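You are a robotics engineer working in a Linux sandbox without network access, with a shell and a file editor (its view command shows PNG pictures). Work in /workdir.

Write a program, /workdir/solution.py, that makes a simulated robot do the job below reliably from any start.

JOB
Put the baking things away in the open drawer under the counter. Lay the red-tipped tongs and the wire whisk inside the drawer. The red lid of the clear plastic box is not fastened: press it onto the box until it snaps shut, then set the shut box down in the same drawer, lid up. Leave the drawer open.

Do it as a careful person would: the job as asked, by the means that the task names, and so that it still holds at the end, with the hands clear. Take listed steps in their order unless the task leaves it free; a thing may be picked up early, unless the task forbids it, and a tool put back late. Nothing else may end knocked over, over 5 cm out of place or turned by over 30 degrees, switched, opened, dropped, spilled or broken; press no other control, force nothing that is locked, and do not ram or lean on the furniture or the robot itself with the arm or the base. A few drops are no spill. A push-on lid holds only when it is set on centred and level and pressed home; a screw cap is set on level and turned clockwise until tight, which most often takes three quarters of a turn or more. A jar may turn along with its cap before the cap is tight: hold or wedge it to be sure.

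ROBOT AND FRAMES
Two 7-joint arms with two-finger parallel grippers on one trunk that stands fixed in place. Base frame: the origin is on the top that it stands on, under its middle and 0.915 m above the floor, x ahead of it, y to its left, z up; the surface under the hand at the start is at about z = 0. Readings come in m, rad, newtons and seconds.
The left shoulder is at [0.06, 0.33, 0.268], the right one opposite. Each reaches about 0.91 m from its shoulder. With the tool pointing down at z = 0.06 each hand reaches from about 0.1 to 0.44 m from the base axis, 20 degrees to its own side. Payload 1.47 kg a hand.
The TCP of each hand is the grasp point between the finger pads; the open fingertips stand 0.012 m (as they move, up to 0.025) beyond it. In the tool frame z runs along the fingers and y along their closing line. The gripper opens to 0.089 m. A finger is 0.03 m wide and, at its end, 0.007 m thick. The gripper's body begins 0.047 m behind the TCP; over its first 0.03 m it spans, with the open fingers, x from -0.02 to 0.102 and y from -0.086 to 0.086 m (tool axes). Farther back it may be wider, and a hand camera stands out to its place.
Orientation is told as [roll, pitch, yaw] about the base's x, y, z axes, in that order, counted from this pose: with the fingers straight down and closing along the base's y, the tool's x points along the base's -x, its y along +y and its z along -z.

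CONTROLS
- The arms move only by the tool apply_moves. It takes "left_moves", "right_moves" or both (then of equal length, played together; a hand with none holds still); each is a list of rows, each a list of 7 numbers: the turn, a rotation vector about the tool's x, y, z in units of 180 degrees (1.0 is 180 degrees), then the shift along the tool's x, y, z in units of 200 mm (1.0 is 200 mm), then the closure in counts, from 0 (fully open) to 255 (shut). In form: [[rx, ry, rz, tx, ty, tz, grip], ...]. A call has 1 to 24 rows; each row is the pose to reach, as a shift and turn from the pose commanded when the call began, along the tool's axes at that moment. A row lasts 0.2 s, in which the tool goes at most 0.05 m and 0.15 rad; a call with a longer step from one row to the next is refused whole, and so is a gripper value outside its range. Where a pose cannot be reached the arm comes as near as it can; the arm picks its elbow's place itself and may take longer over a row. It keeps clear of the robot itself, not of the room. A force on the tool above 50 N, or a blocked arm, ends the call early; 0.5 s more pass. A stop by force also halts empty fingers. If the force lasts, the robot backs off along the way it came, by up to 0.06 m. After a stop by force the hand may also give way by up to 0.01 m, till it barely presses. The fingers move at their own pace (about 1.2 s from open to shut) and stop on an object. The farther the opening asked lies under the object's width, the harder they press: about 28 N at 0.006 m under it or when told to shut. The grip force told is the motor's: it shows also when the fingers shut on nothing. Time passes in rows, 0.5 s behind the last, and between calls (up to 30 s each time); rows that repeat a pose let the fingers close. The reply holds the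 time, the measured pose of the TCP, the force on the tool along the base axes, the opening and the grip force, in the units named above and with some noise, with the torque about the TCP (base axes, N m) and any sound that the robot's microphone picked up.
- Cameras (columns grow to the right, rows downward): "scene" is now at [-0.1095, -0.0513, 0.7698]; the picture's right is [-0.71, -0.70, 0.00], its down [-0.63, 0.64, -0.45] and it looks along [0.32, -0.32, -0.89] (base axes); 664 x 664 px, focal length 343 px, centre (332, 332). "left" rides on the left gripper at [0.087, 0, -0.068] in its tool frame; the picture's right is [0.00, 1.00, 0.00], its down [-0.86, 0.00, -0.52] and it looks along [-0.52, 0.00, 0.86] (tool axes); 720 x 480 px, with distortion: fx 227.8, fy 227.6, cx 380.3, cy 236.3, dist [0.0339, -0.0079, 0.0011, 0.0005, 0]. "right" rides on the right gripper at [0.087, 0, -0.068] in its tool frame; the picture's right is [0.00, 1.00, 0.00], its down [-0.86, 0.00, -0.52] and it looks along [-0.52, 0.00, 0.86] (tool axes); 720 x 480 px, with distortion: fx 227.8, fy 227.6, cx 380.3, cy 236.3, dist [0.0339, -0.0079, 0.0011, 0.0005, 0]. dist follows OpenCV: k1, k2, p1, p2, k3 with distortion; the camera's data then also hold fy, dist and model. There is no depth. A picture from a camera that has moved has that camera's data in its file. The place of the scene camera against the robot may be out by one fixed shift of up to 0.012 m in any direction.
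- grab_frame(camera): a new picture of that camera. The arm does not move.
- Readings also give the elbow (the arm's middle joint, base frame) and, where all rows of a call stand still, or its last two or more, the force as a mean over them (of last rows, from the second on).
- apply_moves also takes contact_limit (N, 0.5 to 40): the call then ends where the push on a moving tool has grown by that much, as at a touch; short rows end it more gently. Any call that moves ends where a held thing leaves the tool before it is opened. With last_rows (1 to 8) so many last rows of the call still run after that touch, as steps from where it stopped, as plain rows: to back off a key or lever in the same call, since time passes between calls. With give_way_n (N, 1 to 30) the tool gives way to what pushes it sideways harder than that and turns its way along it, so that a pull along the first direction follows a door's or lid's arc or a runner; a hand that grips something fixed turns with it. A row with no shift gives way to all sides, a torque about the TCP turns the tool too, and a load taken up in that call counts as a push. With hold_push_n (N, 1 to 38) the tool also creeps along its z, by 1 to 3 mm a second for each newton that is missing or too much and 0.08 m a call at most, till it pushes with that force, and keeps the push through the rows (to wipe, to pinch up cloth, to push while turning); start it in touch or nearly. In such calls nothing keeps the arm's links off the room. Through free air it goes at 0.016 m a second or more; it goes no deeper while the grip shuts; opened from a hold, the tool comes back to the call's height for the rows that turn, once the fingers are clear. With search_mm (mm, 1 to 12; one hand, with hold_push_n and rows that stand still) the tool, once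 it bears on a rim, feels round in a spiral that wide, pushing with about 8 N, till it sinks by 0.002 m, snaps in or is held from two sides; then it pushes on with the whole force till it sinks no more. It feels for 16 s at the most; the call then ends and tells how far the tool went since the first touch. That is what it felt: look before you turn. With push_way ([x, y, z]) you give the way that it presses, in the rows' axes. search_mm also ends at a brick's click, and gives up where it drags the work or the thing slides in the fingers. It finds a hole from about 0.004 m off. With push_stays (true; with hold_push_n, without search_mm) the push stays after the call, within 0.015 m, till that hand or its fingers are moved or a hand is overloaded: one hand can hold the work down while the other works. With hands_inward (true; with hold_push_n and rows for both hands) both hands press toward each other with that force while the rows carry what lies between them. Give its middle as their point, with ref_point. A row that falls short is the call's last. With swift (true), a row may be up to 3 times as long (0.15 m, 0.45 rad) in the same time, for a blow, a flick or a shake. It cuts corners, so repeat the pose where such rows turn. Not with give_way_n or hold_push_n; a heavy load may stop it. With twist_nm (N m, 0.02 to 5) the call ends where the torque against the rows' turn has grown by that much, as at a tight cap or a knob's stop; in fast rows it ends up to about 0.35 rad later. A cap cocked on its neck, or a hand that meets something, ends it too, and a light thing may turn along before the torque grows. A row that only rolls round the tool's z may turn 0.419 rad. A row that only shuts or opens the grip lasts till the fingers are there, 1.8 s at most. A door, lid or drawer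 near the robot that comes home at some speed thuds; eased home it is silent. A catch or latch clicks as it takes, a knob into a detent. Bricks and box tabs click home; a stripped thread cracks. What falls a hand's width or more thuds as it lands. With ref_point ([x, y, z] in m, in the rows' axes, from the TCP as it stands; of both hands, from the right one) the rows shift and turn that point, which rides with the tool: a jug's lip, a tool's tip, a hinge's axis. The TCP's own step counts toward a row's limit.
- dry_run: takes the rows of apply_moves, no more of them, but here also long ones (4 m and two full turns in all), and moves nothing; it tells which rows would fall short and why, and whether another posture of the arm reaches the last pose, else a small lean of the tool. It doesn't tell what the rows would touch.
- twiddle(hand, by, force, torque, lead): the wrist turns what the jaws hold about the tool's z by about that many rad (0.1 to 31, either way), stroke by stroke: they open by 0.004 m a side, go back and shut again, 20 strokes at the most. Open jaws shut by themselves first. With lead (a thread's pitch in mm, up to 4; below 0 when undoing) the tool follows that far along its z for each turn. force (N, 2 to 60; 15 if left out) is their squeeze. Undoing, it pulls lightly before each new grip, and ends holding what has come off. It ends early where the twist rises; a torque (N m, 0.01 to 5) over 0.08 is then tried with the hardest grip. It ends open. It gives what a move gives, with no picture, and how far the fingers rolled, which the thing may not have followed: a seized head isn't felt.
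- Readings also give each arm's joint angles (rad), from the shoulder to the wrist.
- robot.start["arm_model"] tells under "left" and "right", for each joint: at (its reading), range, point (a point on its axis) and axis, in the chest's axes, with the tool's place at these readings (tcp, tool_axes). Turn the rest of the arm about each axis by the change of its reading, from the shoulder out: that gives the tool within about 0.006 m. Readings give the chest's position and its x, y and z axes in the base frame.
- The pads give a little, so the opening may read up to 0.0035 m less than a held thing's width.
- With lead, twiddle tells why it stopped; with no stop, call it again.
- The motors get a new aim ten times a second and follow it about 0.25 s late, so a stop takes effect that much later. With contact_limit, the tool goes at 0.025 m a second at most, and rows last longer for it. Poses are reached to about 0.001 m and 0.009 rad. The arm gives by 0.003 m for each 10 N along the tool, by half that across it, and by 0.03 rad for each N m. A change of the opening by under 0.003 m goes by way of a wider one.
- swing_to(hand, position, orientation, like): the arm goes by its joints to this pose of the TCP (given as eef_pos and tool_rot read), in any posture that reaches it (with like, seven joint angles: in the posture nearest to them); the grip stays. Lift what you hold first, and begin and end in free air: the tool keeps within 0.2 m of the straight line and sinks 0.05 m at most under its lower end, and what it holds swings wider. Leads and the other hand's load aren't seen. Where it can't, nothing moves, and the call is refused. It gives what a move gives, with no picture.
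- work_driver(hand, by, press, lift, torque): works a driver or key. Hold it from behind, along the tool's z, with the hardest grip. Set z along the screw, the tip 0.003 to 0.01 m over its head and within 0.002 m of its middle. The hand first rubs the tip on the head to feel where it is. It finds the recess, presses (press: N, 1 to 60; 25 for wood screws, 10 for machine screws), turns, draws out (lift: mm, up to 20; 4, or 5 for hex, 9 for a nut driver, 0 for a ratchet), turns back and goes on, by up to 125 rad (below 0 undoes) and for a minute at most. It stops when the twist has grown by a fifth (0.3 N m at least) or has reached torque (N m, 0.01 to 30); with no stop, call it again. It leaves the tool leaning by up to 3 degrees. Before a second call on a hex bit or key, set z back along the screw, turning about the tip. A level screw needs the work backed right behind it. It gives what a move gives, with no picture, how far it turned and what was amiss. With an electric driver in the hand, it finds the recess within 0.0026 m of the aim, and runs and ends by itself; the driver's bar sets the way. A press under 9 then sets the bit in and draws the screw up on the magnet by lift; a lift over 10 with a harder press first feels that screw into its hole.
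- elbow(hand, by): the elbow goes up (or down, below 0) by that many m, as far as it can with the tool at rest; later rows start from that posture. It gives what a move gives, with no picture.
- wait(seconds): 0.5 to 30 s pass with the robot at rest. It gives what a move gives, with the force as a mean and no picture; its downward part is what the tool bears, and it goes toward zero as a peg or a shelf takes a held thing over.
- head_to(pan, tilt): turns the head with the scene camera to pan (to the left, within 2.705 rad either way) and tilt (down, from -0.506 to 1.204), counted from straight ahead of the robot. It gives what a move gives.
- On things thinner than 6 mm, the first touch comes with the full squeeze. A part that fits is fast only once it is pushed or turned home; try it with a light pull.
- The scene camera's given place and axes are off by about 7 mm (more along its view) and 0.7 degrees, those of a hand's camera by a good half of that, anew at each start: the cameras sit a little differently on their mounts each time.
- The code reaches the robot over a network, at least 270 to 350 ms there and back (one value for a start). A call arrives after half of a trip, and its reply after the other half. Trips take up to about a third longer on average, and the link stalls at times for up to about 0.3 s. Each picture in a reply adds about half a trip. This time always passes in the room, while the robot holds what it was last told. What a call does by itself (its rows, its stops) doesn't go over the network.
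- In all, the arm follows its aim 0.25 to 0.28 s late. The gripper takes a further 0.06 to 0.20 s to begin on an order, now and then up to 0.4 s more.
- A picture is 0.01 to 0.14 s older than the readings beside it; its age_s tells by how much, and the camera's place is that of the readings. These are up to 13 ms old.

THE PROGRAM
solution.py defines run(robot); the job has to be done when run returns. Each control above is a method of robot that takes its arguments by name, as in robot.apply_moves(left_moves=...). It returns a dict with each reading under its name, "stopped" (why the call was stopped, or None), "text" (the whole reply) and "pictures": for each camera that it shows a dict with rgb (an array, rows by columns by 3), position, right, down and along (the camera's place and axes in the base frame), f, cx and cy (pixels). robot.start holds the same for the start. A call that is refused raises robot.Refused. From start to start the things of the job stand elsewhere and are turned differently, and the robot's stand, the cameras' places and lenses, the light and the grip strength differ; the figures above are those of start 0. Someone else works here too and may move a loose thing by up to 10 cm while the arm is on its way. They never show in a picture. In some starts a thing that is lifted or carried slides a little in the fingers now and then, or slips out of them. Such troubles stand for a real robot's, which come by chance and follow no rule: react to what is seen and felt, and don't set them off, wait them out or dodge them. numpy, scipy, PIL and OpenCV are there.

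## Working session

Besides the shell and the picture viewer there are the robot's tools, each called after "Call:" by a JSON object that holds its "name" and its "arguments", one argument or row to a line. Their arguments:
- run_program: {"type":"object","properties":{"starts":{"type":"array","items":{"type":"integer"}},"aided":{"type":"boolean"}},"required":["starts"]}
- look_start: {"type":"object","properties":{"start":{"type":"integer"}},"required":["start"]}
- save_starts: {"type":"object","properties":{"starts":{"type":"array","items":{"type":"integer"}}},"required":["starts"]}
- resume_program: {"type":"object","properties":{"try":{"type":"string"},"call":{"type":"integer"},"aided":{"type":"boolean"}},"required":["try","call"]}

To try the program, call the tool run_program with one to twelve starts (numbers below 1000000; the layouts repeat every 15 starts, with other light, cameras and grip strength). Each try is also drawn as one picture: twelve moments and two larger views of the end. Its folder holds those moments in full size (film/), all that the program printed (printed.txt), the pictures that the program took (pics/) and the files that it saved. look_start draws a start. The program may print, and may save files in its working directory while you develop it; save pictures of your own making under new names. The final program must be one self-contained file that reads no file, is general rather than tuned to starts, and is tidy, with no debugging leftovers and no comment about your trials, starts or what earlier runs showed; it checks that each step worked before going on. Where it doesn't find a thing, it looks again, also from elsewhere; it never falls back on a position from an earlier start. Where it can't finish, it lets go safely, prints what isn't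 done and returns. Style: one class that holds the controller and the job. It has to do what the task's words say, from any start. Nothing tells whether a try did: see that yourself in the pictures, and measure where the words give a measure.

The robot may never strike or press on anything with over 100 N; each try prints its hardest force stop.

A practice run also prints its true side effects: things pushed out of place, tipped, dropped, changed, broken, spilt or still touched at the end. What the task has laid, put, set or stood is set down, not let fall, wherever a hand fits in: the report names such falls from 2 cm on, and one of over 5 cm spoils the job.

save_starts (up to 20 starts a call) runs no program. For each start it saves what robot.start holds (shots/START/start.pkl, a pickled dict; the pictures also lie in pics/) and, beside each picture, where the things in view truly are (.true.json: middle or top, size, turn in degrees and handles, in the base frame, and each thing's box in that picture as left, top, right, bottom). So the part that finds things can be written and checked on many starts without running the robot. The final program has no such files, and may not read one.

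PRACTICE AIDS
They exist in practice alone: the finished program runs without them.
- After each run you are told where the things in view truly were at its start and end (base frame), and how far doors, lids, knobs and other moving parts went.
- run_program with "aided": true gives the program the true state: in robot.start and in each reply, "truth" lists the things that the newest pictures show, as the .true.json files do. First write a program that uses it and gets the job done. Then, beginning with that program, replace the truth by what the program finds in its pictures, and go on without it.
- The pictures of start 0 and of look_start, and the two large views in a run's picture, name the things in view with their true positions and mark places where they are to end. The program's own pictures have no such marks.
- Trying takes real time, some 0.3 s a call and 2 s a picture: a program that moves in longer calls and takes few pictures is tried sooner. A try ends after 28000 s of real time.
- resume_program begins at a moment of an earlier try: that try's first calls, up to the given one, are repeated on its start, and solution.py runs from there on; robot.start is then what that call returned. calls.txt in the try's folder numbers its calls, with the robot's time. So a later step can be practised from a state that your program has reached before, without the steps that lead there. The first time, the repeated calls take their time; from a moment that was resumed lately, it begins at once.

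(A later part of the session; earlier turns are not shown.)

Call:
{"name": "run_program", "arguments": {
  "starts": [33,34,35,36,37,38,39,40,41,42,43,44],
  "aided": true
}}

```text
start 33: the program ran to its end; ended at 258 s after 131 calls; force stops 0; side effects: none; picture: runs/017_start33/film.png
truly, at the start (base frame, m): tongs middle [0.09, -0.503, 0.015], turned -171.0 degrees; narrow cupboard drawer inside top [0.462, -0.46, -0.156], turned 90.0 degrees; whisk middle [0.113, -0.848, 0.027], turned -119.0 degrees; food box middle [0.22, -0.02, 0.03], turned 90.0 degrees; black slotted spoon middle [-0.1, -0.805, 0.015], turned -90.0 degrees; lid middle [0.22, -0.02, 0.061], turned 90.0 degrees; blender power key middle [-0.231, -0.7, 0.096], slid to -0.0 (shut 0.0, open 0.002); blender pulse key middle [-0.231, -0.64, 0.096], slid to -0.0 (shut 0.0, open 0.002); blender jar middle [-0.331, -0.645, 0.257], turned 90.0 degrees; browning dial middle [-0.229, -0.862, 0.049], turned to 100.0 degrees (shut 0.0, open 240.0); open bag of shredded cheese middle [-0.186, -0.988, 0.095], turned 88.0 degrees; blender base middle [-0.297, -0.67, 0.082], turned 90.0 degrees
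truly, at the end (base frame, m): tongs middle [0.469, -0.588, -0.141], turned 178.0 degrees; narrow cupboard drawer inside top [0.462, -0.46, -0.156], turned 90.0 degrees; whisk middle [0.614, -0.429, -0.13], turned 101.0 degrees; lid middle [0.411, -0.359, -0.096], turned 129.0 degrees; narrow cupboard drawer middle [0.527, -0.46, -0.137], slid to 0.475 (shut 0.0, open 0.475)
truly, parts that move: blender power key slides from 0 (shut) to 2 (open) mm: -0 at the start, -0 to -0 on the way, -0 at the end; blender pulse key slides from 0 (shut) to 2 (open) mm: -0 at the start, -0 to -0 on the way, -0 at the end; browning dial turns from 0 (shut) to 240 (open) degrees: 100 at the start, 100 to 100 on the way, 100 at the end; narrow cupboard drawer slides from 0 (shut) to 475 (open) mm: 475 at the start, 475 to 475 on the way, 475 at the end; narrow cupboard door turns from 0 (shut) to 108 (open) degrees: 0 at the start, 0 to 0 on the way, 0 at the end; top drawer slides from 0 (shut) to 475 (open) mm: 0 at the start, 0 to 0 on the way, 0 at the end; left wide cupboard door turns from 0 (shut) to 108 (open) degrees: 0 at the start, 0 to 0 on the way, 0 at the end
Setback while trying to lay the whisk in the drawer: the whisk slipped out of the fingers.

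start 34: the program ran to its end; ended at 242 s after 110 calls; force stops 0; side effects: none; picture: runs/017_start34/film.png
truly, at the start (base frame, m): tongs middle [-0.049, -0.502, 0.015], turned 157.0 degrees; narrow cupboard drawer inside top [0.412, -0.46, -0.156], turned 90.0 degrees; whisk middle [0.119, -0.773, 0.027], turned -9.0 degrees; food box middle [0.17, -0.02, 0.03], turned 90.0 degrees; lid middle [0.17, -0.02, 0.061], turned 90.0 degrees
truly, at the end (base frame, m): tongs middle [0.422, -0.592, -0.141], turned 180.0 degrees; narrow cupboard drawer inside top [0.412, -0.46, -0.156], turned 90.0 degrees; whisk middle [0.562, -0.425, -0.13], turned 102.0 degrees; lid middle [0.363, -0.364, -0.097], turned 130.0 degrees; narrow cupboard drawer middle [0.477, -0.46, -0.137], slid to 0.475 (shut 0.0, open 0.475)
truly, parts that move: blender pulse key slides from 0 (shut) to 2 (open) mm: -0 at the start, -0 to -0 on the way, -0 at the end; blender power key slides from 0 (shut) to 2 (open) mm: -0 at the start, -0 to -0 on the way, -0 at the end; browning dial turns from 0 (shut) to 240 (open) degrees: 100 at the start, 100 to 100 on the way, 100 at the end; narrow cupboard drawer slides from 0 (shut) to 475 (open) mm: 475 at the start, 475 to 475 on the way, 475 at the end; top drawer slides from 0 (shut) to 475 (open) mm: 0 at the start, 0 to 0 on the way, 0 at the end; second drawer slides from 0 (shut) to 475 (open) mm: 0 at the start, 0 to 0 on the way, 0 at the end; left wide cupboard door turns from 0 (shut) to 108 (open) degrees: 0 at the start, 0 to 0 on the way, 0 at the end; narrow cupboard door turns from 0 (shut) to 108 (open) degrees: 0 at the start, 0 to 0 on the way, 0 at the end
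Setback while trying to lay the whisk in the drawer: the whisk did not stay in place.

start 35: the program ran to its end; ended at 227 s after 110 calls; force stops 0; side effects: none; picture: runs/017_start35/film.png
truly, at the start (base frame, m): tongs middle [0.177, -0.443, 0.015], turned -166.0 degrees; narrow cupboard drawer inside top [0.462, -0.46, -0.156], turned 90.0 degrees; whisk middle [0.215, -0.855, 0.027], turned -55.0 degrees; food box middle [0.22, -0.02, 0.03], turned 90.0 degrees; lid middle [0.22, -0.02, 0.061], turned 90.0 degrees; black slotted spoon middle [-0.1, -0.805, 0.015], turned -90.0 degrees; blender power key middle [-0.231, -0.7, 0.096], slid to -0.0 (shut 0.0, open 0.002); blender pulse key middle [-0.231, -0.64, 0.096], slid to -0.0 (shut 0.0, open 0.002); blender jar middle [-0.331, -0.645, 0.257], turned 90.0 degrees; browning dial middle [-0.229, -0.862, 0.049], turned to 100.0 degrees (shut 0.0, open 240.0); open bag of shredded cheese middle [-0.186, -0.988, 0.095], turned 88.0 degrees
truly, at the end (base frame, m): tongs middle [0.476, -0.594, -0.141], turned -180.0 degrees; narrow cupboard drawer inside top [0.462, -0.46, -0.156], turned 90.0 degrees; whisk middle [0.613, -0.425, -0.13], turned 101.0 degrees; lid middle [0.412, -0.363, -0.096], turned 130.0 degrees; narrow cupboard drawer middle [0.527, -0.46, -0.137], slid to 0.475 (shut 0.0, open 0.475)
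truly, parts that move: blender power key slides from 0 (shut) to 2 (open) mm: -0 at the start, -0 to -0 on the way, -0 at the end; blender pulse key slides from 0 (shut) to 2 (open) mm: -0 at the start, -0 to -0 on the way, -0 at the end; browning dial turns from 0 (shut) to 240 (open) degrees: 100 at the start, 100 to 100 on the way, 100 at the end; narrow cupboard drawer slides from 0 (shut) to 475 (open) mm: 475 at the start, 475 to 475 on the way, 475 at the end; narrow cupboard door turns from 0 (shut) to 108 (open) degrees: 0 at the start, 0 to 0 on the way, 0 at the end; top drawer slides from 0 (shut) to 475 (open) mm: 0 at the start, 0 to 0 on the way, 0 at the end; left wide cupboard door turns from 0 (shut) to 108 (open) degrees: 0 at the start, 0 to 0 on the way, 0 at the end
Setback while trying to lay the whisk in the drawer: the whisk did not stay in place.

start 36: the program ran to its end; ended at 197 s after 95 calls; force stops 0; side effects: none; picture: runs/017_start36/film.png
truly, at the start (base frame, m): tongs middle [0.032, -0.535, 0.015], turned 37.0 degrees; narrow cupboard drawer inside top [0.412, -0.46, -0.156], turned 90.0 degrees; whisk middle [0.118, -0.861, 0.027], turned 162.0 degrees; food box middle [0.17, -0.02, 0.03], turned 90.0 degrees; black slotted spoon middle [-0.15, -0.805, 0.015], turned -90.0 degrees; blender power key middle [-0.281, -0.7, 0.096], slid to -0.0 (shut 0.0, open 0.002); lid middle [0.17, -0.02, 0.061], turned 90.0 degrees; blender pulse key middle [-0.281, -0.64, 0.096], slid to -0.0 (shut 0.0, open 0.002); browning dial middle [-0.278, -0.862, 0.049], turned to 100.0 degrees (shut 0.0, open 240.0); open bag of shredded cheese middle [-0.235, -0.988, 0.095], turned 88.0 degrees
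truly, at the end (base frame, m): tongs middle [0.416, -0.589, -0.141], turned 180.0 degrees; narrow cupboard drawer inside top [0.412, -0.46, -0.156], turned 90.0 degrees; whisk middle [0.56, -0.434, -0.13], turned 101.0 degrees; lid middle [0.358, -0.36, -0.097], turned 130.0 degrees; narrow cupboard drawer middle [0.478, -0.46, -0.137], slid to 0.475 (shut 0.0, open 0.475)
truly, parts that move: blender power key slides from 0 (shut) to 2 (open) mm: -0 at the start, -0 to -0 on the way, -0 at the end; blender pulse key slides from 0 (shut) to 2 (open) mm: -0 at the start, -0 to -0 on the way, -0 at the end; browning dial turns from 0 (shut) to 240 (open) degrees: 100 at the start, 100 to 100 on the way, 100 at the end; narrow cupboard drawer slides from 0 (shut) to 475 (open) mm: 475 at the start, 475 to 475 on the way, 475 at the end; narrow cupboard door turns from 0 (shut) to 108 (open) degrees: 0 at the start, 0 to 0 on the way, 0 at the end; top drawer slides from 0 (shut) to 475 (open) mm: 0 at the start, 0 to 0 on the way, 0 at the end; left wide cupboard door turns from 0 (shut) to 108 (open) degrees: 0 at the start, 0 to 0 on the way, 0 at the end

start 37: the program ran to its end; ended at 204 s after 94 calls; force stops 0; side effects: none; picture: runs/017_start37/film.png
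truly, at the start (base frame, m): tongs middle [0.001, -0.481, 0.015], turned -169.0 degrees; narrow cupboard drawer inside top [0.462, -0.46, -0.156], turned 90.0 degrees; whisk middle [0.114, -0.696, 0.027], turned 75.0 degrees; food box middle [0.22, -0.02, 0.03], turned 90.0 degrees; lid middle [0.22, -0.02, 0.061], turned 90.0 degrees; black slotted spoon middle [-0.1, -0.805, 0.015], turned -90.0 degrees
truly, at the end (base frame, m): tongs middle [0.462, -0.59, -0.141], turned -179.0 degrees; narrow cupboard drawer inside top [0.462, -0.46, -0.156], turned 90.0 degrees; whisk middle [0.611, -0.434, -0.13], turned 102.0 degrees; lid middle [0.408, -0.358, -0.097], turned 129.0 degrees; narrow cupboard drawer middle [0.527, -0.46, -0.137], slid to 0.475 (shut 0.0, open 0.475)
truly, parts that move: blender power key slides from 0 (shut) to 2 (open) mm: -0 at the start, -0 to -0 on the way, -0 at the end; blender pulse key slides from 0 (shut) to 2 (open) mm: -0 at the start, -0 to -0 on the way, -0 at the end; browning dial turns from 0 (shut) to 240 (open) degrees: 100 at the start, 100 to 100 on the way, 100 at the end; narrow cupboard drawer slides from 0 (shut) to 475 (open) mm: 475 at the start, 475 to 475 on the way, 475 at the end; narrow cupboard door turns from 0 (shut) to 108 (open) degrees: 0 at the start, 0 to 0 on the way, 0 at the end; left wide cupboard door turns from 0 (shut) to 108 (open) degrees: 0 at the start, 0 to 0 on the way, 0 at the end

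start 38: the program ran to its end; ended at 218 s after 96 calls; force stops 0; side effects: none; picture: runs/017_start38/film.png
truly, at the start (base frame, m): tongs middle [0.073, -0.773, 0.015], turned -160.0 degrees; narrow cupboard drawer inside top [0.412, -0.46, -0.156], turned 90.0 degrees; whisk middle [0.113, -0.511, 0.027], turned -41.0 degrees; food box middle [0.17, -0.02, 0.03], turned 90.0 degrees; lid middle [0.17, -0.02, 0.061], turned 90.0 degrees; black slotted spoon middle [-0.15, -0.805, 0.015], turned -90.0 degrees; blender power key middle [-0.281, -0.7, 0.096], slid to -0.0 (shut 0.0, open 0.002); blender pulse key middle [-0.281, -0.64, 0.096], slid to -0.0 (shut 0.0, open 0.002); browning dial middle [-0.279, -0.862, 0.049], turned to 100.0 degrees (shut 0.0, open 240.0)
truly, at the end (base frame, m): tongs middle [0.419, -0.586, -0.141], turned -180.0 degrees; narrow cupboard drawer inside top [0.412, -0.46, -0.156], turned 90.0 degrees; whisk middle [0.562, -0.422, -0.13], turned 101.0 degrees; lid middle [0.361, -0.356, -0.097], turned 129.0 degrees; narrow cupboard drawer middle [0.477, -0.46, -0.137], slid to 0.475 (shut 0.0, open 0.475)
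truly, parts that move: blender power key slides from 0 (shut) to 2 (open) mm: -0 at the start, -0 to -0 on the way, -0 at the end; blender pulse key slides from 0 (shut) to 2 (open) mm: -0 at the start, -0 to -0 on the way, -0 at the end; browning dial turns from 0 (shut) to 240 (open) degrees: 100 at the start, 100 to 100 on the way, 100 at the end; top drawer slides from 0 (shut) to 475 (open) mm: 0 at the start, 0 to 0 on the way, 0 at the end; narrow cupboard drawer slides from 0 (shut) to 475 (open) mm: 475 at the start, 475 to 475 on the way, 475 at the end; narrow cupboard door turns from 0 (shut) to 108 (open) degrees: 0 at the start, 0 to 0 on the way, 0 at the end; left wide cupboard door turns from 0 (shut) to 108 (open) degrees: 0 at the start, 0 to 0 on the way, 0 at the end

start 39: the program ran to its end; ended at 210 s after 95 calls; force stops 0; side effects: none; picture: runs/017_start39/film.png
truly, at the start (base frame, m): tongs middle [0.111, -0.504, 0.015], turned 5.0 degrees; narrow cupboard drawer inside top [0.462, -0.46, -0.156], turned 90.0 degrees; whisk middle [0.098, -0.855, 0.027], turned 150.0 degrees; food box middle [0.22, -0.02, 0.03], turned 90.0 degrees; lid middle [0.22, -0.02, 0.061], turned 90.0 degrees; black slotted spoon middle [-0.1, -0.805, 0.015], turned -90.0 degrees; blender power key middle [-0.231, -0.7, 0.096], slid to -0.0 (shut 0.0, open 0.002); blender pulse key middle [-0.231, -0.64, 0.096], slid to -0.0 (shut 0.0, open 0.002); blender jar middle [-0.331, -0.645, 0.257], turned 90.0 degrees; browning dial middle [-0.228, -0.862, 0.049], turned to 100.0 degrees (shut 0.0, open 240.0); open bag of shredded cheese middle [-0.185, -0.988, 0.095], turned 88.0 degrees
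truly, at the end (base frame, m): tongs middle [0.468, -0.591, -0.141], turned 179.0 degrees; narrow cupboard drawer inside top [0.462, -0.46, -0.156], turned 90.0 degrees; whisk middle [0.614, -0.433, -0.13], turned 102.0 degrees; lid middle [0.411, -0.36, -0.096], turned 130.0 degrees; narrow cupboard drawer middle [0.528, -0.46, -0.137], slid to 0.475 (shut 0.0, open 0.475)
truly, parts that move: blender power key slides from 0 (shut) to 2 (open) mm: -0 at the start, -0 to -0 on the way, -0 at the end; blender pulse key slides from 0 (shut) to 2 (open) mm: -0 at the start, -0 to -0 on the way, -0 at the end; browning dial turns from 0 (shut) to 240 (open) degrees: 100 at the start, 100 to 100 on the way, 100 at the end; narrow cupboard drawer slides from 0 (shut) to 475 (open) mm: 475 at the start, 475 to 475 on the way, 475 at the end; narrow cupboard door turns from 0 (shut) to 108 (open) degrees: 0 at the start, 0 to 0 on the way, 0 at the end; top drawer slides from 0 (shut) to 475 (open) mm: 0 at the start, 0 to 0 on the way, 0 at the end; left wide cupboard door turns from 0 (shut) to 108 (open) degrees: 0 at the start, 0 to 0 on the way, 0 at the end

start 40: the program ran to its end; ended at 238 s after 109 calls; force stops 0; side effects: none; picture: runs/017_start40/film.png
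truly, at the start (base frame, m): tongs middle [0.111, -0.544, 0.015], turned 166.0 degrees; narrow cupboard drawer inside top [0.462, -0.46, -0.156], turned 90.0 degrees; whisk middle [0.084, -0.882, 0.027], turned 116.0 degrees; food box middle [0.22, -0.02, 0.03], turned 90.0 degrees; lid middle [0.22, -0.02, 0.061], turned 90.0 degrees; black slotted spoon middle [-0.1, -0.805, 0.015], turned -90.0 degrees; blender power key middle [-0.231, -0.7, 0.096], slid to -0.0 (shut 0.0, open 0.002); blender pulse key middle [-0.231, -0.64, 0.096], slid to -0.0 (shut 0.0, open 0.002); browning dial middle [-0.229, -0.862, 0.049], turned to 100.0 degrees (shut 0.0, open 240.0); open bag of shredded cheese middle [-0.186, -0.988, 0.095], turned 88.0 degrees; blender base middle [-0.297, -0.67, 0.082], turned 90.0 degrees
truly, at the end (base frame, m): tongs middle [0.47, -0.593, -0.141], turned 178.0 degrees; narrow cupboard drawer inside top [0.462, -0.46, -0.156], turned 90.0 degrees; whisk middle [0.617, -0.433, -0.13], turned 102.0 degrees; lid middle [0.401, -0.376, -0.096], turned 131.0 degrees; narrow cupboard drawer middle [0.527, -0.46, -0.137], slid to 0.475 (shut 0.0, open 0.475)
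truly, parts that move: blender power key slides from 0 (shut) to 2 (open) mm: -0 at the start, -0 to -0 on the way, -0 at the end; blender pulse key slides from 0 (shut) to 2 (open) mm: -0 at the start, -0 to -0 on the way, -0 at the end; browning dial turns from 0 (shut) to 240 (open) degrees: 100 at the start, 100 to 100 on the way, 100 at the end; narrow cupboard drawer slides from 0 (shut) to 475 (open) mm: 475 at the start, 475 to 475 on the way, 475 at the end; narrow cupboard door turns from 0 (shut) to 108 (open) degrees: 0 at the start, 0 to 0 on the way, 0 at the end; top drawer slides from 0 (shut) to 475 (open) mm: 0 at the start, 0 to 0 on the way, 0 at the end; toaster lever slides from 0 (shut) to 58 (open) mm: -0 at the start, -0 to -0 on the way, -0 at the end; left wide cupboard door turns from 0 (shut) to 108 (open) degrees: 0 at the start, 0 to 0 on the way, 0 at the end
Setback while trying to lay the tongs in the drawer: the tongs did not stay in place.

start 41: the program ran to its end; ended at 206 s after 94 calls; force stops 0; side effects: none; picture: runs/017_start41/film.png
truly, at the start (base frame, m): tongs middle [0.025, -0.507, 0.015], turned -173.0 degrees; narrow cupboard drawer inside top [0.462, -0.46, -0.156], turned 90.0 degrees; whisk middle [0.095, -0.663, 0.027], turned 180.0 degrees; food box middle [0.22, -0.02, 0.03], turned 90.0 degrees; lid middle [0.22, -0.02, 0.061], turned 90.0 degrees; black slotted spoon middle [-0.1, -0.805, 0.015], turned -90.0 degrees; blender power key middle [-0.231, -0.7, 0.096], slid to -0.0 (shut 0.0, open 0.002); blender pulse key middle [-0.231, -0.64, 0.096], slid to -0.0 (shut 0.0, open 0.002); browning dial middle [-0.229, -0.862, 0.049], turned to 100.0 degrees (shut 0.0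, open 240.0); blender jar middle [-0.331, -0.645, 0.257], turned 90.0 degrees; open bag of shredded cheese middle [-0.186, -0.988, 0.095], turned 88.0 degrees; blender base middle [-0.297, -0.67, 0.082], turned 90.0 degrees
truly, at the end (base frame, m): tongs middle [0.459, -0.576, -0.141], turned 178.0 degrees; narrow cupboard drawer inside top [0.462, -0.46, -0.156], turned 90.0 degrees; whisk middle [0.616, -0.426, -0.13], turned 101.0 degrees; lid middle [0.404, -0.371, -0.097], turned 130.0 degrees; narrow cupboard drawer middle [0.527, -0.46, -0.137], slid to 0.475 (shut 0.0, open 0.475)
truly, parts that move: blender power key slides from 0 (shut) to 2 (open) mm: -0 at the start, -0 to -0 on the way, -0 at the end; blender pulse key slides from 0 (shut) to 2 (open) mm: -0 at the start, -0 to -0 on the way, -0 at the end; browning dial turns from 0 (shut) to 240 (open) degrees: 100 at the start, 100 to 100 on the way, 100 at the end; narrow cupboard drawer slides from 0 (shut) to 475 (open) mm: 475 at the start, 475 to 475 on the way, 475 at the end; narrow cupboard door turns from 0 (shut) to 108 (open) degrees: 0 at the start, 0 to 0 on the way, 0 at the end; left wide cupboard door turns from 0 (shut) to 108 (open) degrees: 0 at the start, 0 to 0 on the way, 0 at the end

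start 42: the program ran to its end; ended at 199 s after 94 calls; force stops 0; side effects: none; picture: runs/017_start42/film.png
truly, at the start (base frame, m): tongs middle [0.083, -0.504, 0.015], turned -179.0 degrees; narrow cupboard drawer inside top [0.462, -0.46, -0.156], turned 90.0 degrees; whisk middle [0.14, -0.801, 0.027], turned 113.0 degrees; food box middle [0.22, -0.02, 0.03], turned 90.0 degrees; lid middle [0.22, -0.02, 0.061], turned 90.0 degrees; black slotted spoon middle [-0.1, -0.805, 0.015], turned -90.0 degrees; blender power key middle [-0.231, -0.7, 0.096], slid to -0.0 (shut 0.0, open 0.002); blender pulse key middle [-0.231, -0.64, 0.096], slid to -0.0 (shut 0.0, open 0.002); blender jar middle [-0.331, -0.645, 0.257], turned 90.0 degrees; browning dial middle [-0.228, -0.862, 0.049], turned to 100.0 degrees (shut 0.0, open 240.0); open bag of shredded cheese middle [-0.185, -0.988, 0.095], turned 88.0 degrees
truly, at the end (base frame, m): tongs middle [0.47, -0.588, -0.141], turned 179.0 degrees; narrow cupboard drawer inside top [0.462, -0.46, -0.156], turned 90.0 degrees; whisk middle [0.616, -0.431, -0.13], turned 102.0 degrees; lid middle [0.413, -0.358, -0.096], turned 129.0 degrees; narrow cupboard drawer middle [0.528, -0.46, -0.137], slid to 0.475 (shut 0.0, open 0.475)
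truly, parts that move: blender power key slides from 0 (shut) to 2 (open) mm: -0 at the start, -0 to -0 on the way, -0 at the end; blender pulse key slides from 0 (shut) to 2 (open) mm: -0 at the start, -0 to -0 on the way, -0 at the end; browning dial turns from 0 (shut) to 240 (open) degrees: 100 at the start, 100 to 100 on the way, 100 at the end; narrow cupboard drawer slides from 0 (shut) to 475 (open) mm: 475 at the start, 475 to 475 on the way, 475 at the end; narrow cupboard door turns from 0 (shut) to 108 (open) degrees: 0 at the start, 0 to 0 on the way, 0 at the end; top drawer slides from 0 (shut) to 475 (open) mm: 0 at the start, 0 to 0 on the way, 0 at the end; left wide cupboard door turns from 0 (shut) to 108 (open) degrees: 0 at the start, 0 to 0 on the way, 0 at the end

start 43: the program ran to its end; ended at 225 s after 113 calls; force stops 0; side effects: none; picture: runs/017_start43/film.png
truly, at the start (base frame, m): tongs middle [0.088, -0.469, 0.015], turned 23.0 degrees; narrow cupboard drawer inside top [0.462, -0.46, -0.156], turned 90.0 degrees; whisk middle [0.095, -0.663, 0.027], turned -180.0 degrees; food box middle [0.22, -0.02, 0.03], turned 90.0 degrees; lid middle [0.22, -0.02, 0.061], turned 90.0 degrees; black slotted spoon middle [-0.1, -0.805, 0.015], turned -90.0 degrees; blender power key middle [-0.231, -0.7, 0.096], slid to -0.0 (shut 0.0, open 0.002); blender pulse key middle [-0.231, -0.64, 0.096], slid to -0.0 (shut 0.0, open 0.002); browning dial middle [-0.228, -0.862, 0.049], turned to 100.0 degrees (shut 0.0, open 240.0); open bag of shredded cheese middle [-0.185, -0.988, 0.095], turned 88.0 degrees
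truly, at the end (base frame, m): tongs middle [0.471, -0.587, -0.141], turned -178.0 degrees; narrow cupboard drawer inside top [0.462, -0.46, -0.156], turned 90.0 degrees; whisk middle [0.614, -0.426, -0.13], turned 101.0 degrees; lid middle [0.412, -0.355, -0.097], turned 130.0 degrees; narrow cupboard drawer middle [0.528, -0.46, -0.137], slid to 0.475 (shut 0.0, open 0.475)
truly, parts that move: blender power key slides from 0 (shut) to 2 (open) mm: -0 at the start, -0 to -0 on the way, -0 at the end; blender pulse key slides from 0 (shut) to 2 (open) mm: -0 at the start, -0 to -0 on the way, -0 at the end; browning dial turns from 0 (shut) to 240 (open) degrees: 100 at the start, 100 to 100 on the way, 100 at the end; narrow cupboard drawer slides from 0 (shut) to 475 (open) mm: 475 at the start, 475 to 475 on the way, 475 at the end; left wide cupboard door turns from 0 (shut) to 108 (open) degrees: 0 at the start, 0 to 0 on the way, 0 at the end; narrow cupboard door turns from 0 (shut) to 108 (open) degrees: 0 at the start, 0 to 0 on the way, 0 at the end

start 44: the program ran to its end; ended at 320 s after 138 calls; force stops 0; side effects: none; picture: runs/017_start44/film.png
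truly, at the start (base frame, m): tongs middle [-0.031, -0.468, 0.015], turned -1.0 degrees; narrow cupboard drawer inside top [0.462, -0.46, -0.156], turned 90.0 degrees; whisk middle [0.184, -0.449, 0.027], turned -86.0 degrees; food box middle [0.22, -0.02, 0.03], turned 90.0 degrees; lid middle [0.22, -0.02, 0.061], turned 90.0 degrees; narrow cupboard drawer middle [0.528, -0.46, -0.137], slid to 0.475 (shut 0.0, open 0.475)
truly, at the end (base frame, m): tongs middle [0.469, -0.56, -0.141], turned 179.0 degrees; narrow cupboard drawer inside top [0.462, -0.46, -0.156], turned 90.0 degrees; whisk middle [0.61, -0.423, -0.13], turned 101.0 degrees; food box middle [0.411, -0.36, -0.126], turned 130.0 degrees; lid middle [0.411, -0.359, -0.096], turned 130.0 degrees; narrow cupboard drawer middle [0.528, -0.46, -0.137], slid to 0.475 (shut 0.0, open 0.475)
truly, parts that move: narrow cupboard drawer slides from 0 (shut) to 475 (open) mm: 475 at the start, 475 to 475 on the way, 475 at the end; blender power key slides from 0 (shut) to 2 (open) mm: -0 at the start, -0 to -0 on the way, -0 at the end; blender pulse key slides from 0 (shut) to 2 (open) mm: -0 at the start, -0 to -0 on the way, -0 at the end; browning dial turns from 0 (shut) to 240 (open) degrees: 100 at the start, 100 to 100 on the way, 100 at the end; toaster lever slides from 0 (shut) to 58 (open) mm: -0 at the start, -0 to -0 on the way, -0 at the end; narrow cupboard door turns from 0 (shut) to 108 (open) degrees: 0 at the start, 0 to 0 on the way, 0 at the end; left wide cupboard door turns from 0 (shut) to 108 (open) degrees: 0 at the start, 0 to 0 on the way, 0 at the end
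Setback while trying to lay the tongs in the drawer: the tongs did not stay in place.
Setback while trying to lay the tongs in the drawer: the tongs slipped out of the fingers.
Setback while trying to lay the tongs in the drawer: the tongs slipped out of the fingers.
```

```bash
cd /workdir && ls && ls dev && cat dev/build.sh dev/sum.sh && wc -l dev/main.py
```

```text
__pycache__
dev
pics
runs
shots
solution.py
start0
base.py
build.sh
debug.py
e1.py
e2.py
e3.py
e4.py
e5.py
e6.py
ed.py
emul_box.py
main.py
main_v0.py
main_v1.py
mont.py
off.py
prep.pkl
see.py
sum.sh
x1.py
#!/bin/sh
cd /workdir
if [ "$1" = final ]; then cp dev/main.py solution.py; else cat dev/main.py dev/debug.py > solution.py; fi
python3 -m py_compile solution.py
#!/bin/sh
# sum.sh run : short logs of all starts of a run
cd /workdir/runs
for d in $1_start*; do echo "== $d"; grep -v "fell short \[ 0.[12][0-9]* *-0.0[0-9]* *0.1[56]\|survey_room\|feel free\|heard: snap\|feel touch z 0.07\|locate\|confirm.* 0\.[789]\|at grasp\|on lid" $d/log.txt | sed 's/ q \[.*//; s/; the commanded pose[^[]*/ /' | cut -c1-170; done
1054 dev/main.py
```

```bash
cd /workdir && sed -n 1,380p dev/main.py
```

```text
"""Lays the tongs and the whisk in the open drawer, shuts the food box and sets it beside them.

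The right arm does the work and finds everything with its hand camera. A thing's pose is
(x, y, z of what it lies on, heading); the tool's pose is a 4 x 4 matrix in the base frame.
"""
from itertools import chain, islice, product
from types import SimpleNamespace

import cv2
import numpy as np
from scipy.ndimage import map_coordinates
from scipy.optimize import least_squares, minimize
from scipy.spatial.transform import Rotation

DEG = np.pi / 180
UP = np.array([0.0, 0.0, 1.0])
FINGERS_DOWN = np.diag([-1.0, 1.0, -1.0])
FULL_OPENING = 0.089
WRIST = (0, 0, -0.28)

# Overview poses of the tool that together cover the arm's reach: x, y, z, heading, lean.
OVERVIEWS = ((0.08, -0.70, 0.40, 0, 8), (0.20, -0.70, 0.36, 180, 0), (0.55, -0.40, 0.34, 180, 0),
             (0.30, -0.05, 0.30, 180, 0), (0.35, -0.75, 0.30, 130, 0), (0.35, 0.10, 0.28, 200, 0))

# The drawer's build, with heights from the counter top.
DRAWER_LENGTH, DRAWER_HALF_WIDTH, DRAWER_WALL = 0.49, 0.2055, 0.012
FLOOR_Z, RIM_Z, FRONT_Z = -0.156, -0.078, -0.045

# The box is wider than the hand opens at its lid, so it is held from one end, below the lid.
LID_HALF_LENGTH, LID_HALF_WIDTH, LID_CORNER = 0.085, 0.049, 0.027
LID_LOW_Z, LID_TOP_Z, LID_DISH_Z = 0.052, 0.068, 0.065
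BOX_HEADING = -50 * DEG

# How well a picture must match for a thing to be worth a closer look, recognised, or beyond doubt.
LIKELY, RECOGNISED, CERTAIN = 0.45, 0.58, 0.72


def frame(x=0.0, y=0.0, z=0.0, heading=0.0):
    c, s = np.cos(heading), np.sin(heading)
    return np.array([[c, -s, 0, x], [s, c, 0, y], [0, 0, 1, z], [0, 0, 0, 1]])


def tool_pose(position, heading, lean=0.0, sway=0.0):
    """The wrist leans towards the heading, away from the camera's side, and sways across it."""
    pose = frame(*position)
    pose[:3, :3] = Rotation.from_euler("ZXY", [heading, sway, lean]).as_matrix() @ FINGERS_DOWN
    return pose


def shifted(pose, by):
    return frame(*by) @ pose


def backed_off(pose, distance):
    return pose @ frame(z=-distance)


def transform(pose, points):
    return np.asarray(points) @ pose[:3, :3].T + pose[:3, 3]


def rotation_between(a, b):
    return Rotation.from_matrix(a[:3, :3].T @ b[:3, :3]).as_rotvec()


def wrap(angle, period=2 * np.pi):
    return (angle + period / 2) % period - period / 2


def ramp(values, low, high):
    return np.clip((values - low) / (high - low), 0, 1)


def beads(*knots):
    """A part of a thing as a row of discs (along, across, radius, height) through the knots."""
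    knots = np.array(knots, float)
    along = np.linspace(knots[0, 0], knots[-1, 0], int(np.ptp(knots[:, 0]) / 0.005) + 2)
    return np.stack([np.interp(along, knots[:, 0], column) for column in knots.T], axis=1)


def tongs_arm(side, start=-0.135, end=0.129):
    return beads(*[(s, side * (0.0198 + 0.105 * s), 0.005, 0.03) for s in (start, end)])


TONGS_SHAPE = np.vstack([tongs_arm(-1), tongs_arm(1)])
TONGS_RED = [np.vstack([tongs_arm(side, -0.108, 0.029), tongs_arm(side, 0.081), [(-0.133, 0, 0.008, 0.03)]])
             for side in (-1, 1)]
WHISK_HANDLE = beads((-0.124, 0, 0.0105, 0.022), (-0.03, 0, 0.0105, 0.028))
WHISK_WIRES = beads((-0.015, 0, 0.005, 0.03), (0.02, 0, 0.012, 0.035), (0.05, 0, 0.02, 0.045),
                    (0.09, 0, 0.027, 0.054), (0.116, 0, 0.026, 0.054))
WHISK_SHAPE = np.vstack([WHISK_HANDLE, WHISK_WIRES])

# A cue is a layer of the picture, averaged at some height over a band near to far outside some discs:
# (layer, height, discs, near, far). A hold is (place along the thing, opening, reluctance).
# The slot is the pose wished for in the drawer's frame: x, y, heading.
TONGS = SimpleNamespace(
    name="tongs", shape=TONGS_SHAPE, slot=(-0.24, -0.115, np.pi), lifts=(0.04, 0.075),
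    grip=(0.007, 0.02), in_place=0.75, thicken=(0.007, 0),
    cues_for=[("rosy", 0.015, arm, -1, 0) for arm in TONGS_RED],
    cues_against=[("rosy", 0.015, TONGS_SHAPE, 0.008, 0.028), ("rosy", 0.015, TONGS_SHAPE, 0.02, 0.04)],
    holds=((-0.025, 0.068, 0), (-0.055, 0.062, 0.6), (0.005, 0.074, 0.6), (-0.085, 0.056, 2), (0.04, 0.082, 2.5)))
WHISK = SimpleNamespace(
    name="whisk", shape=WHISK_SHAPE, slot=(-0.095, 0.035, 102 * DEG), lifts=(0.04, 0.075),
    grip=(0.016, 0.024), in_place=0.58, thicken=(0.013, 0.013),
    cues_for=[("detail", 0.013, WHISK_HANDLE[:5], -1, 0), ("detail", 0.013, WHISK_HANDLE[5:], -1, 0),
              ("detail", 0.025, WHISK_WIRES, -1, 0)],
    cues_against=[("detail", 0.018, WHISK_SHAPE, 0.006, 0.026),
                  ("black", 0.025, WHISK_WIRES, -1, 0), ("rosy", 0.013, WHISK_HANDLE, -1, 0.01),
                  ("rosy", 0.025, WHISK_WIRES, -1, 0)],
    holds=((-0.055, 0.05, 0), (-0.04, 0.05, 0.4), (-0.08, 0.05, 0.5), (-0.11, 0.05, 2)))
BOX = SimpleNamespace(
    name="box", shape=beads((-0.04, 0, 0.052, 0.07), (0.04, 0, 0.052, 0.07)),
    slot=(-0.298, 0.1, BOX_HEADING), lifts=(0.02, 0.07), grip=(0.073, 0.085), in_place=0.65)
THINGS = (TONGS, WHISK, BOX)


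class PutAway:
    """The controller of the arms and the job that it does."""

    def __init__(self, robot):
        self.robot = robot
        self.readings = dict(robot.start)
        self.sounds = []
        self.aim = self.tool
        self.closure = 0
        model, chest = robot.start["arm_model"]["right"], np.array(robot.start["chest position"])
        self.arm = SimpleNamespace(
            at=np.array(model["at"]), limits=np.array(model["range"]).T, axes=np.array(model["axis"]),
            points=model["point"] + chest, tool=frame(*(model["tcp"] + chest)))
        self.arm.tool[:3, :3] = np.array(model["tool_axes"]).T
        self.shoulder = self.arm.points[0]
        self.mount = transform(np.linalg.inv(self.tool), robot.start["pictures"]["right"]["position"])
        self.overviews = []
        self.drawer = None      # frame at the middle of the drawer's front wall, x pointing out
        self.edge = None        # x of the counter's edge in that frame
        self.poses = {}         # where each thing was last seen
        self.doubted = []       # places at which a close look failed to show a thing
        self.laid = set()       # things that the hand has set down in the drawer

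    # ---------------------------------------------------------------- controller

    @property
    def tool(self):
        pose = frame(*self.readings["right_eef_pos"])
        pose[:3, :3] = Rotation.from_euler("xyz", self.readings["right_tool_rot"]).as_matrix() @ FINGERS_DOWN
        return pose

    @property
    def opening(self):
        return self.readings["right_grip_width"]

    @property
    def holding(self):
        return self.closure == 255 and self.opening > 0.004

    @property
    def lid_shut(self):
        return any("snap" in sound for sound in self.sounds)

    @property
    def joints(self):
        return np.array(self.readings["right_joint angles"])

    def call(self, control, **arguments):
        reply = getattr(self.robot, control)(**arguments)
        self.readings.update(reply)
        self.sounds += [line for line in reply["text"].splitlines() if line.startswith("heard")]
        return reply

    def rows(self, path):
        back = np.linalg.inv(self.aim)
        return [[*map(float, rotation_between(self.aim, pose) / np.pi),
                 *map(float, (back @ pose)[:3, 3] / 0.2), self.closure] for pose in path]

    def follow(self, path, **options):
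        """Moves the right hand through the poses. Returns why it ended early, or None."""
        for first in range(0, len(path), 20):
            part = path[first:first + 20]
            stopped = self.call("apply_moves", right_moves=self.rows(part), **options)["stopped"]
            here = self.tool
            off = np.linalg.norm(here[:3, 3] - part[-1][:3, 3]) > 0.008
            off |= np.linalg.norm(rotation_between(here, part[-1])) > 0.05
            if stopped or off or "hold_push_n" in options:
                nearest = min(part, key=lambda pose: np.linalg.norm(rotation_between(here, pose)))
                if np.linalg.norm(rotation_between(here, nearest)) < 0.02:
                    here[:3, :3] = nearest[:3, :3]
                self.aim = here
            else:
                self.aim = part[-1]
            if stopped or off:
                return stopped or "fell short"
        return None

    @staticmethod
    def line(start, end, step=0.04):
        turn, shift = rotation_between(start, end), end[:3, 3] - start[:3, 3]
        count = int(max(np.linalg.norm(shift) / step, np.linalg.norm(turn) / 0.13)) + 1
        path = []
        for share in np.arange(1, count + 1) / count:
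            pose = shifted(start, share * shift)
            pose[:3, :3] = start[:3, :3] @ Rotation.from_rotvec(share * turn).as_matrix()
            path.append(pose)
        return path

    @staticmethod
    def carry_path(waypoints, hold, step=0.025):
        """The tool's poses that take a thing, held at hold, through its waypoints."""
        path = []
        for a, b in zip(waypoints, waypoints[1:]):
            turn = abs(b[3] - a[3])
            way = np.linalg.norm(b[:3] - a[:3]) + turn * np.linalg.norm(hold[:2, 3])
            count = int(max(way / step, turn / 0.11)) + 1
            path += [frame(*(a + (b - a) * k / count)) @ hold for k in range(1, count + 1)]
        return path

    def move(self, pose, step=0.04, **options):
        return self.follow(self.line(self.aim, pose, step), **options)

    def feel(self, pose, force):
        """Goes slowly towards the pose and stops at a touch."""
        return self.move(pose, step=0.01, contact_limit=force)

    def set_opening(self, width):
        closure = int(np.clip(round(255 * (1 - width / FULL_OPENING)), 0, 255))
        if closure != self.closure:
            self.closure = closure
            self.follow([self.aim] * 3)

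    def swing(self, pose, joints):
        """Takes the empty hand through free air to the pose, in the given posture of the arm."""
        angles = Rotation.from_matrix(pose[:3, :3] @ FINGERS_DOWN).as_euler("xyz")
        stopped = self.call("swing_to", hand="right", position=pose[:3, 3].tolist(),
                            orientation=angles.tolist(), like=joints.tolist())["stopped"]
        self.aim = self.tool if stopped else pose
        self.require(not stopped, f"the arm did not get through: {stopped}")

    def aloft(self, pose):
        return shifted(pose, self.outward(pose[:3, 3]) + UP * max(0.17 - pose[2, 3], 0))

    def rise(self):
        """Draws the fingers back from whatever lies between them and brings the hand up into free air."""
        if self.aim[2, 3] > 0.16:
            return
        if self.drawer is not None and self.aim[2, 3] - self.ground(self.aim[:3, 3], 0) < 0.05:
            self.move(backed_off(self.aim, 0.06), step=0.015)
        clear = shifted(self.aim, UP * max(0.04 - self.aim[2, 3], 0.02))
        self.follow(self.line(self.aim, clear, 0.025) + self.line(clear, self.aloft(clear)))

    def go(self, path):
        stopped = self.follow(path)
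        self.require(not stopped, f"the arm did not get through: {stopped}")

    @staticmethod
    def require(condition, trouble):
        if not condition:
            raise RuntimeError(trouble)

    def park_left_arm(self):
        position = [self.shoulder[0] + 0.38, -self.shoulder[1] + 0.05, 0.32]
        self.call("swing_to", hand="left", position=position, orientation=[0.0, 0.0, 1.0],
                  like=[-0.1, -0.2, 0.0, 2.0, 0.0, 1.3, -2.3])

    # ---------------------------------------------------------------- the arm and the room

    def bearing(self, point):
        return np.arctan2(point[1] - self.shoulder[1], point[0] - self.shoulder[0])

    def radius(self, points):
        return np.linalg.norm(np.asarray(points)[..., :2] - self.shoulder[:2], axis=-1)

    def outward(self, point):
        """The shift that takes a point to an easy distance from the arm's base, off the back of the counter."""
        x, y, _ = point - self.shoulder
        if x > 0:
            return np.array([x, y, 0]) * max(0.27 / np.hypot(x, y) - 1, 0)
        forward = max(x, -0.1)
        return np.array([forward - x, min(-np.sqrt(0.27 ** 2 - forward ** 2) - y, 0), 0])

    def roll(self, pose):
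        """Roughly the angle of the wrist's last joint at a pose of the tool."""
        return wrap(self.bearing(pose[:3, 3]) - np.arctan2(-pose[0, 1], pose[1, 1]) + np.pi)

    def forward(self, joints):
        """The tool's pose, and a point on each joint's axis with its direction."""
        turns = Rotation.from_rotvec(self.arm.axes * (joints - self.arm.at)[:, None]).as_matrix()
        pose, link, points, axes = np.eye(4), np.eye(4), [], []
        for turn, point, axis in zip(turns, self.arm.points, self.arm.axes):
            points.append(transform(pose, point))
            axes.append(pose[:3, :3] @ axis)
            link[:3, :3], link[:3, 3] = turn, point - turn @ point
            pose = pose @ link
        return pose @ self.arm.tool, np.array(points), np.array(axes)

    def solve(self, pose, joints, steps=8, free=1):
        """The joint angles that the arm comes to from the given ones at the pose; None if they won't do."""
        movable = free
        for _ in range(steps):
            tool, points, axes = self.forward(joints)
            error = np.r_[pose[:3, 3] - tool[:3, 3], 0.3 * tool[:3, :3] @ rotation_between(tool, pose)]
            if np.linalg.norm(error) < 0.002:
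                return joints if self.arm_clear(points, axes) else None
            jacobian = np.r_[np.cross(axes, tool[:3, 3] - points).T, 0.3 * axes.T] * movable
            change = jacobian.T @ np.linalg.solve(jacobian @ jacobian.T + 1e-4 * np.eye(6), error)
            wished = joints + change / max(1, np.abs(change).max() / 0.3)
            joints = np.clip(wished, self.arm.limits[0] + 0.04, self.arm.limits[1] - 0.04)
            movable = free * (joints == wished)
        return None

    def arm_clear(self, points, axes):
        """Whether the elbow stays high and off the back of the counter, and the wrist above the furniture."""
        if self.drawer is None:
            return True
        elbow, forearm, wrist = points[3], points[3] - 0.13 * axes[3], points[5]
        return (self.behind_edge(np.array([elbow, forearm, wrist])).max() < 0.44
                and min(elbow[2], forearm[2]) > 0.16 and wrist[2] - 0.06 > self.ground(wrist, 0.055))

    def postures(self, pose):
        """Joint angles for a pose with the elbow up: straight up first, then tipped to either side."""
        bearing = self.bearing(transform(pose, [0, 0, -0.25]))
        for swivel in (0, 0.4, -0.4):
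            guess = np.array([bearing - swivel, 0, swivel, 2.0, 0, 1.2, self.roll(pose)])
            joints = self.solve(pose, guess, steps=40, free=np.arange(7) != 2)
            if joints is not None:
                yield joints

    def trace(self, path, joints):
        """The joint angles after the path; None if it is out of reach or takes the arm too near the room."""
        for pose in path[::2] + path[-1:]:
            if joints is not None:
                joints = self.solve(pose, joints)
        return joints

    def reachable(self, path, lead_in=()):
        """Asks the robot itself, which also knows its own body, about a path and the one that leads to it."""
        def thinned(poses, count):
            return [poses[i] for i in np.unique(np.linspace(len(poses) - 1, 0, count).round().astype(int))]

        poses = thinned(lead_in, 3) + thinned(path, 21) if lead_in else thinned(path, 24)
        try:
            return "fall short" not in self.robot.dry_run(right_moves=self.rows(poses))["text"]
        except self.robot.Refused:
            return False

    @staticmethod
    def finger_reach(opening):
        """How far the fingertips stand beyond the TCP."""
        return np.sqrt(0.055 ** 2 - (opening / 2 - 0.009) ** 2) - 0.030

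    def hand_parts(self, opening):
        """Points on the hand in the tool's frame: two fingers, two knuckles, then the rest."""
        half, tip = opening / 2, self.finger_reach(opening)

        def block(xs, ys, zs):
            return np.array(list(product(xs, ys, zs)))

        fingers = [block((-0.015, 0.015), (s * half, s * (half + 0.009)), (tip, tip - 0.02, tip - 0.04)) for s in (-1, 1)]
        knuckles = [block((-0.018, 0.018), (s * (half + 0.004), s * (half + 0.042)), (tip - 0.045, tip - 0.07)) for s in (-1, 1)]
        palm = block((-0.02, 0.02), (-0.05, 0, 0.05), (-0.047, -0.1))
        wrist = [(0.04 * np.cos(a), 0.045 * np.sin(a), z)
                 for a in np.arange(8) * np.pi / 4 for z in (-0.09, -0.14, -0.19, -0.24, -0.28)]
        camera = block((0.06, 0.102), (-0.018, 0.018), (-0.055, -0.09))
        return fingers + knuckles + [np.vstack([palm, wrist, camera])]

    def in_drawer_frame(self, points):
        return transform(np.linalg.inv(self.drawer), points)

    def behind_edge(self, points):
        return self.edge - self.in_drawer_frame(points)[..., 0]

    def room_in_drawer(self, points, low=False):
        """Distance of the points from the drawer's walls and, unless they pass low, from the counter above it."""
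        out, across = np.moveaxis(self.in_drawer_frame(points)[..., :2], -1, 0)
        back = -DRAWER_LENGTH if low else self.edge
        return np.minimum(np.minimum(-out, out - back), DRAWER_HALF_WIDTH - np.abs(across))

    def ground(self, points, margin, low=False):
        """The height of the furniture within the margin around each point."""
        height = np.where(self.in_drawer_frame(points)[..., 0] > -margin, FRONT_Z, RIM_Z)
        height = np.where(self.behind_edge(points) > -margin, 0.0, height)
        return np.where(self.room_in_drawer(points, low) > margin, FLOOR_Z, height)
```

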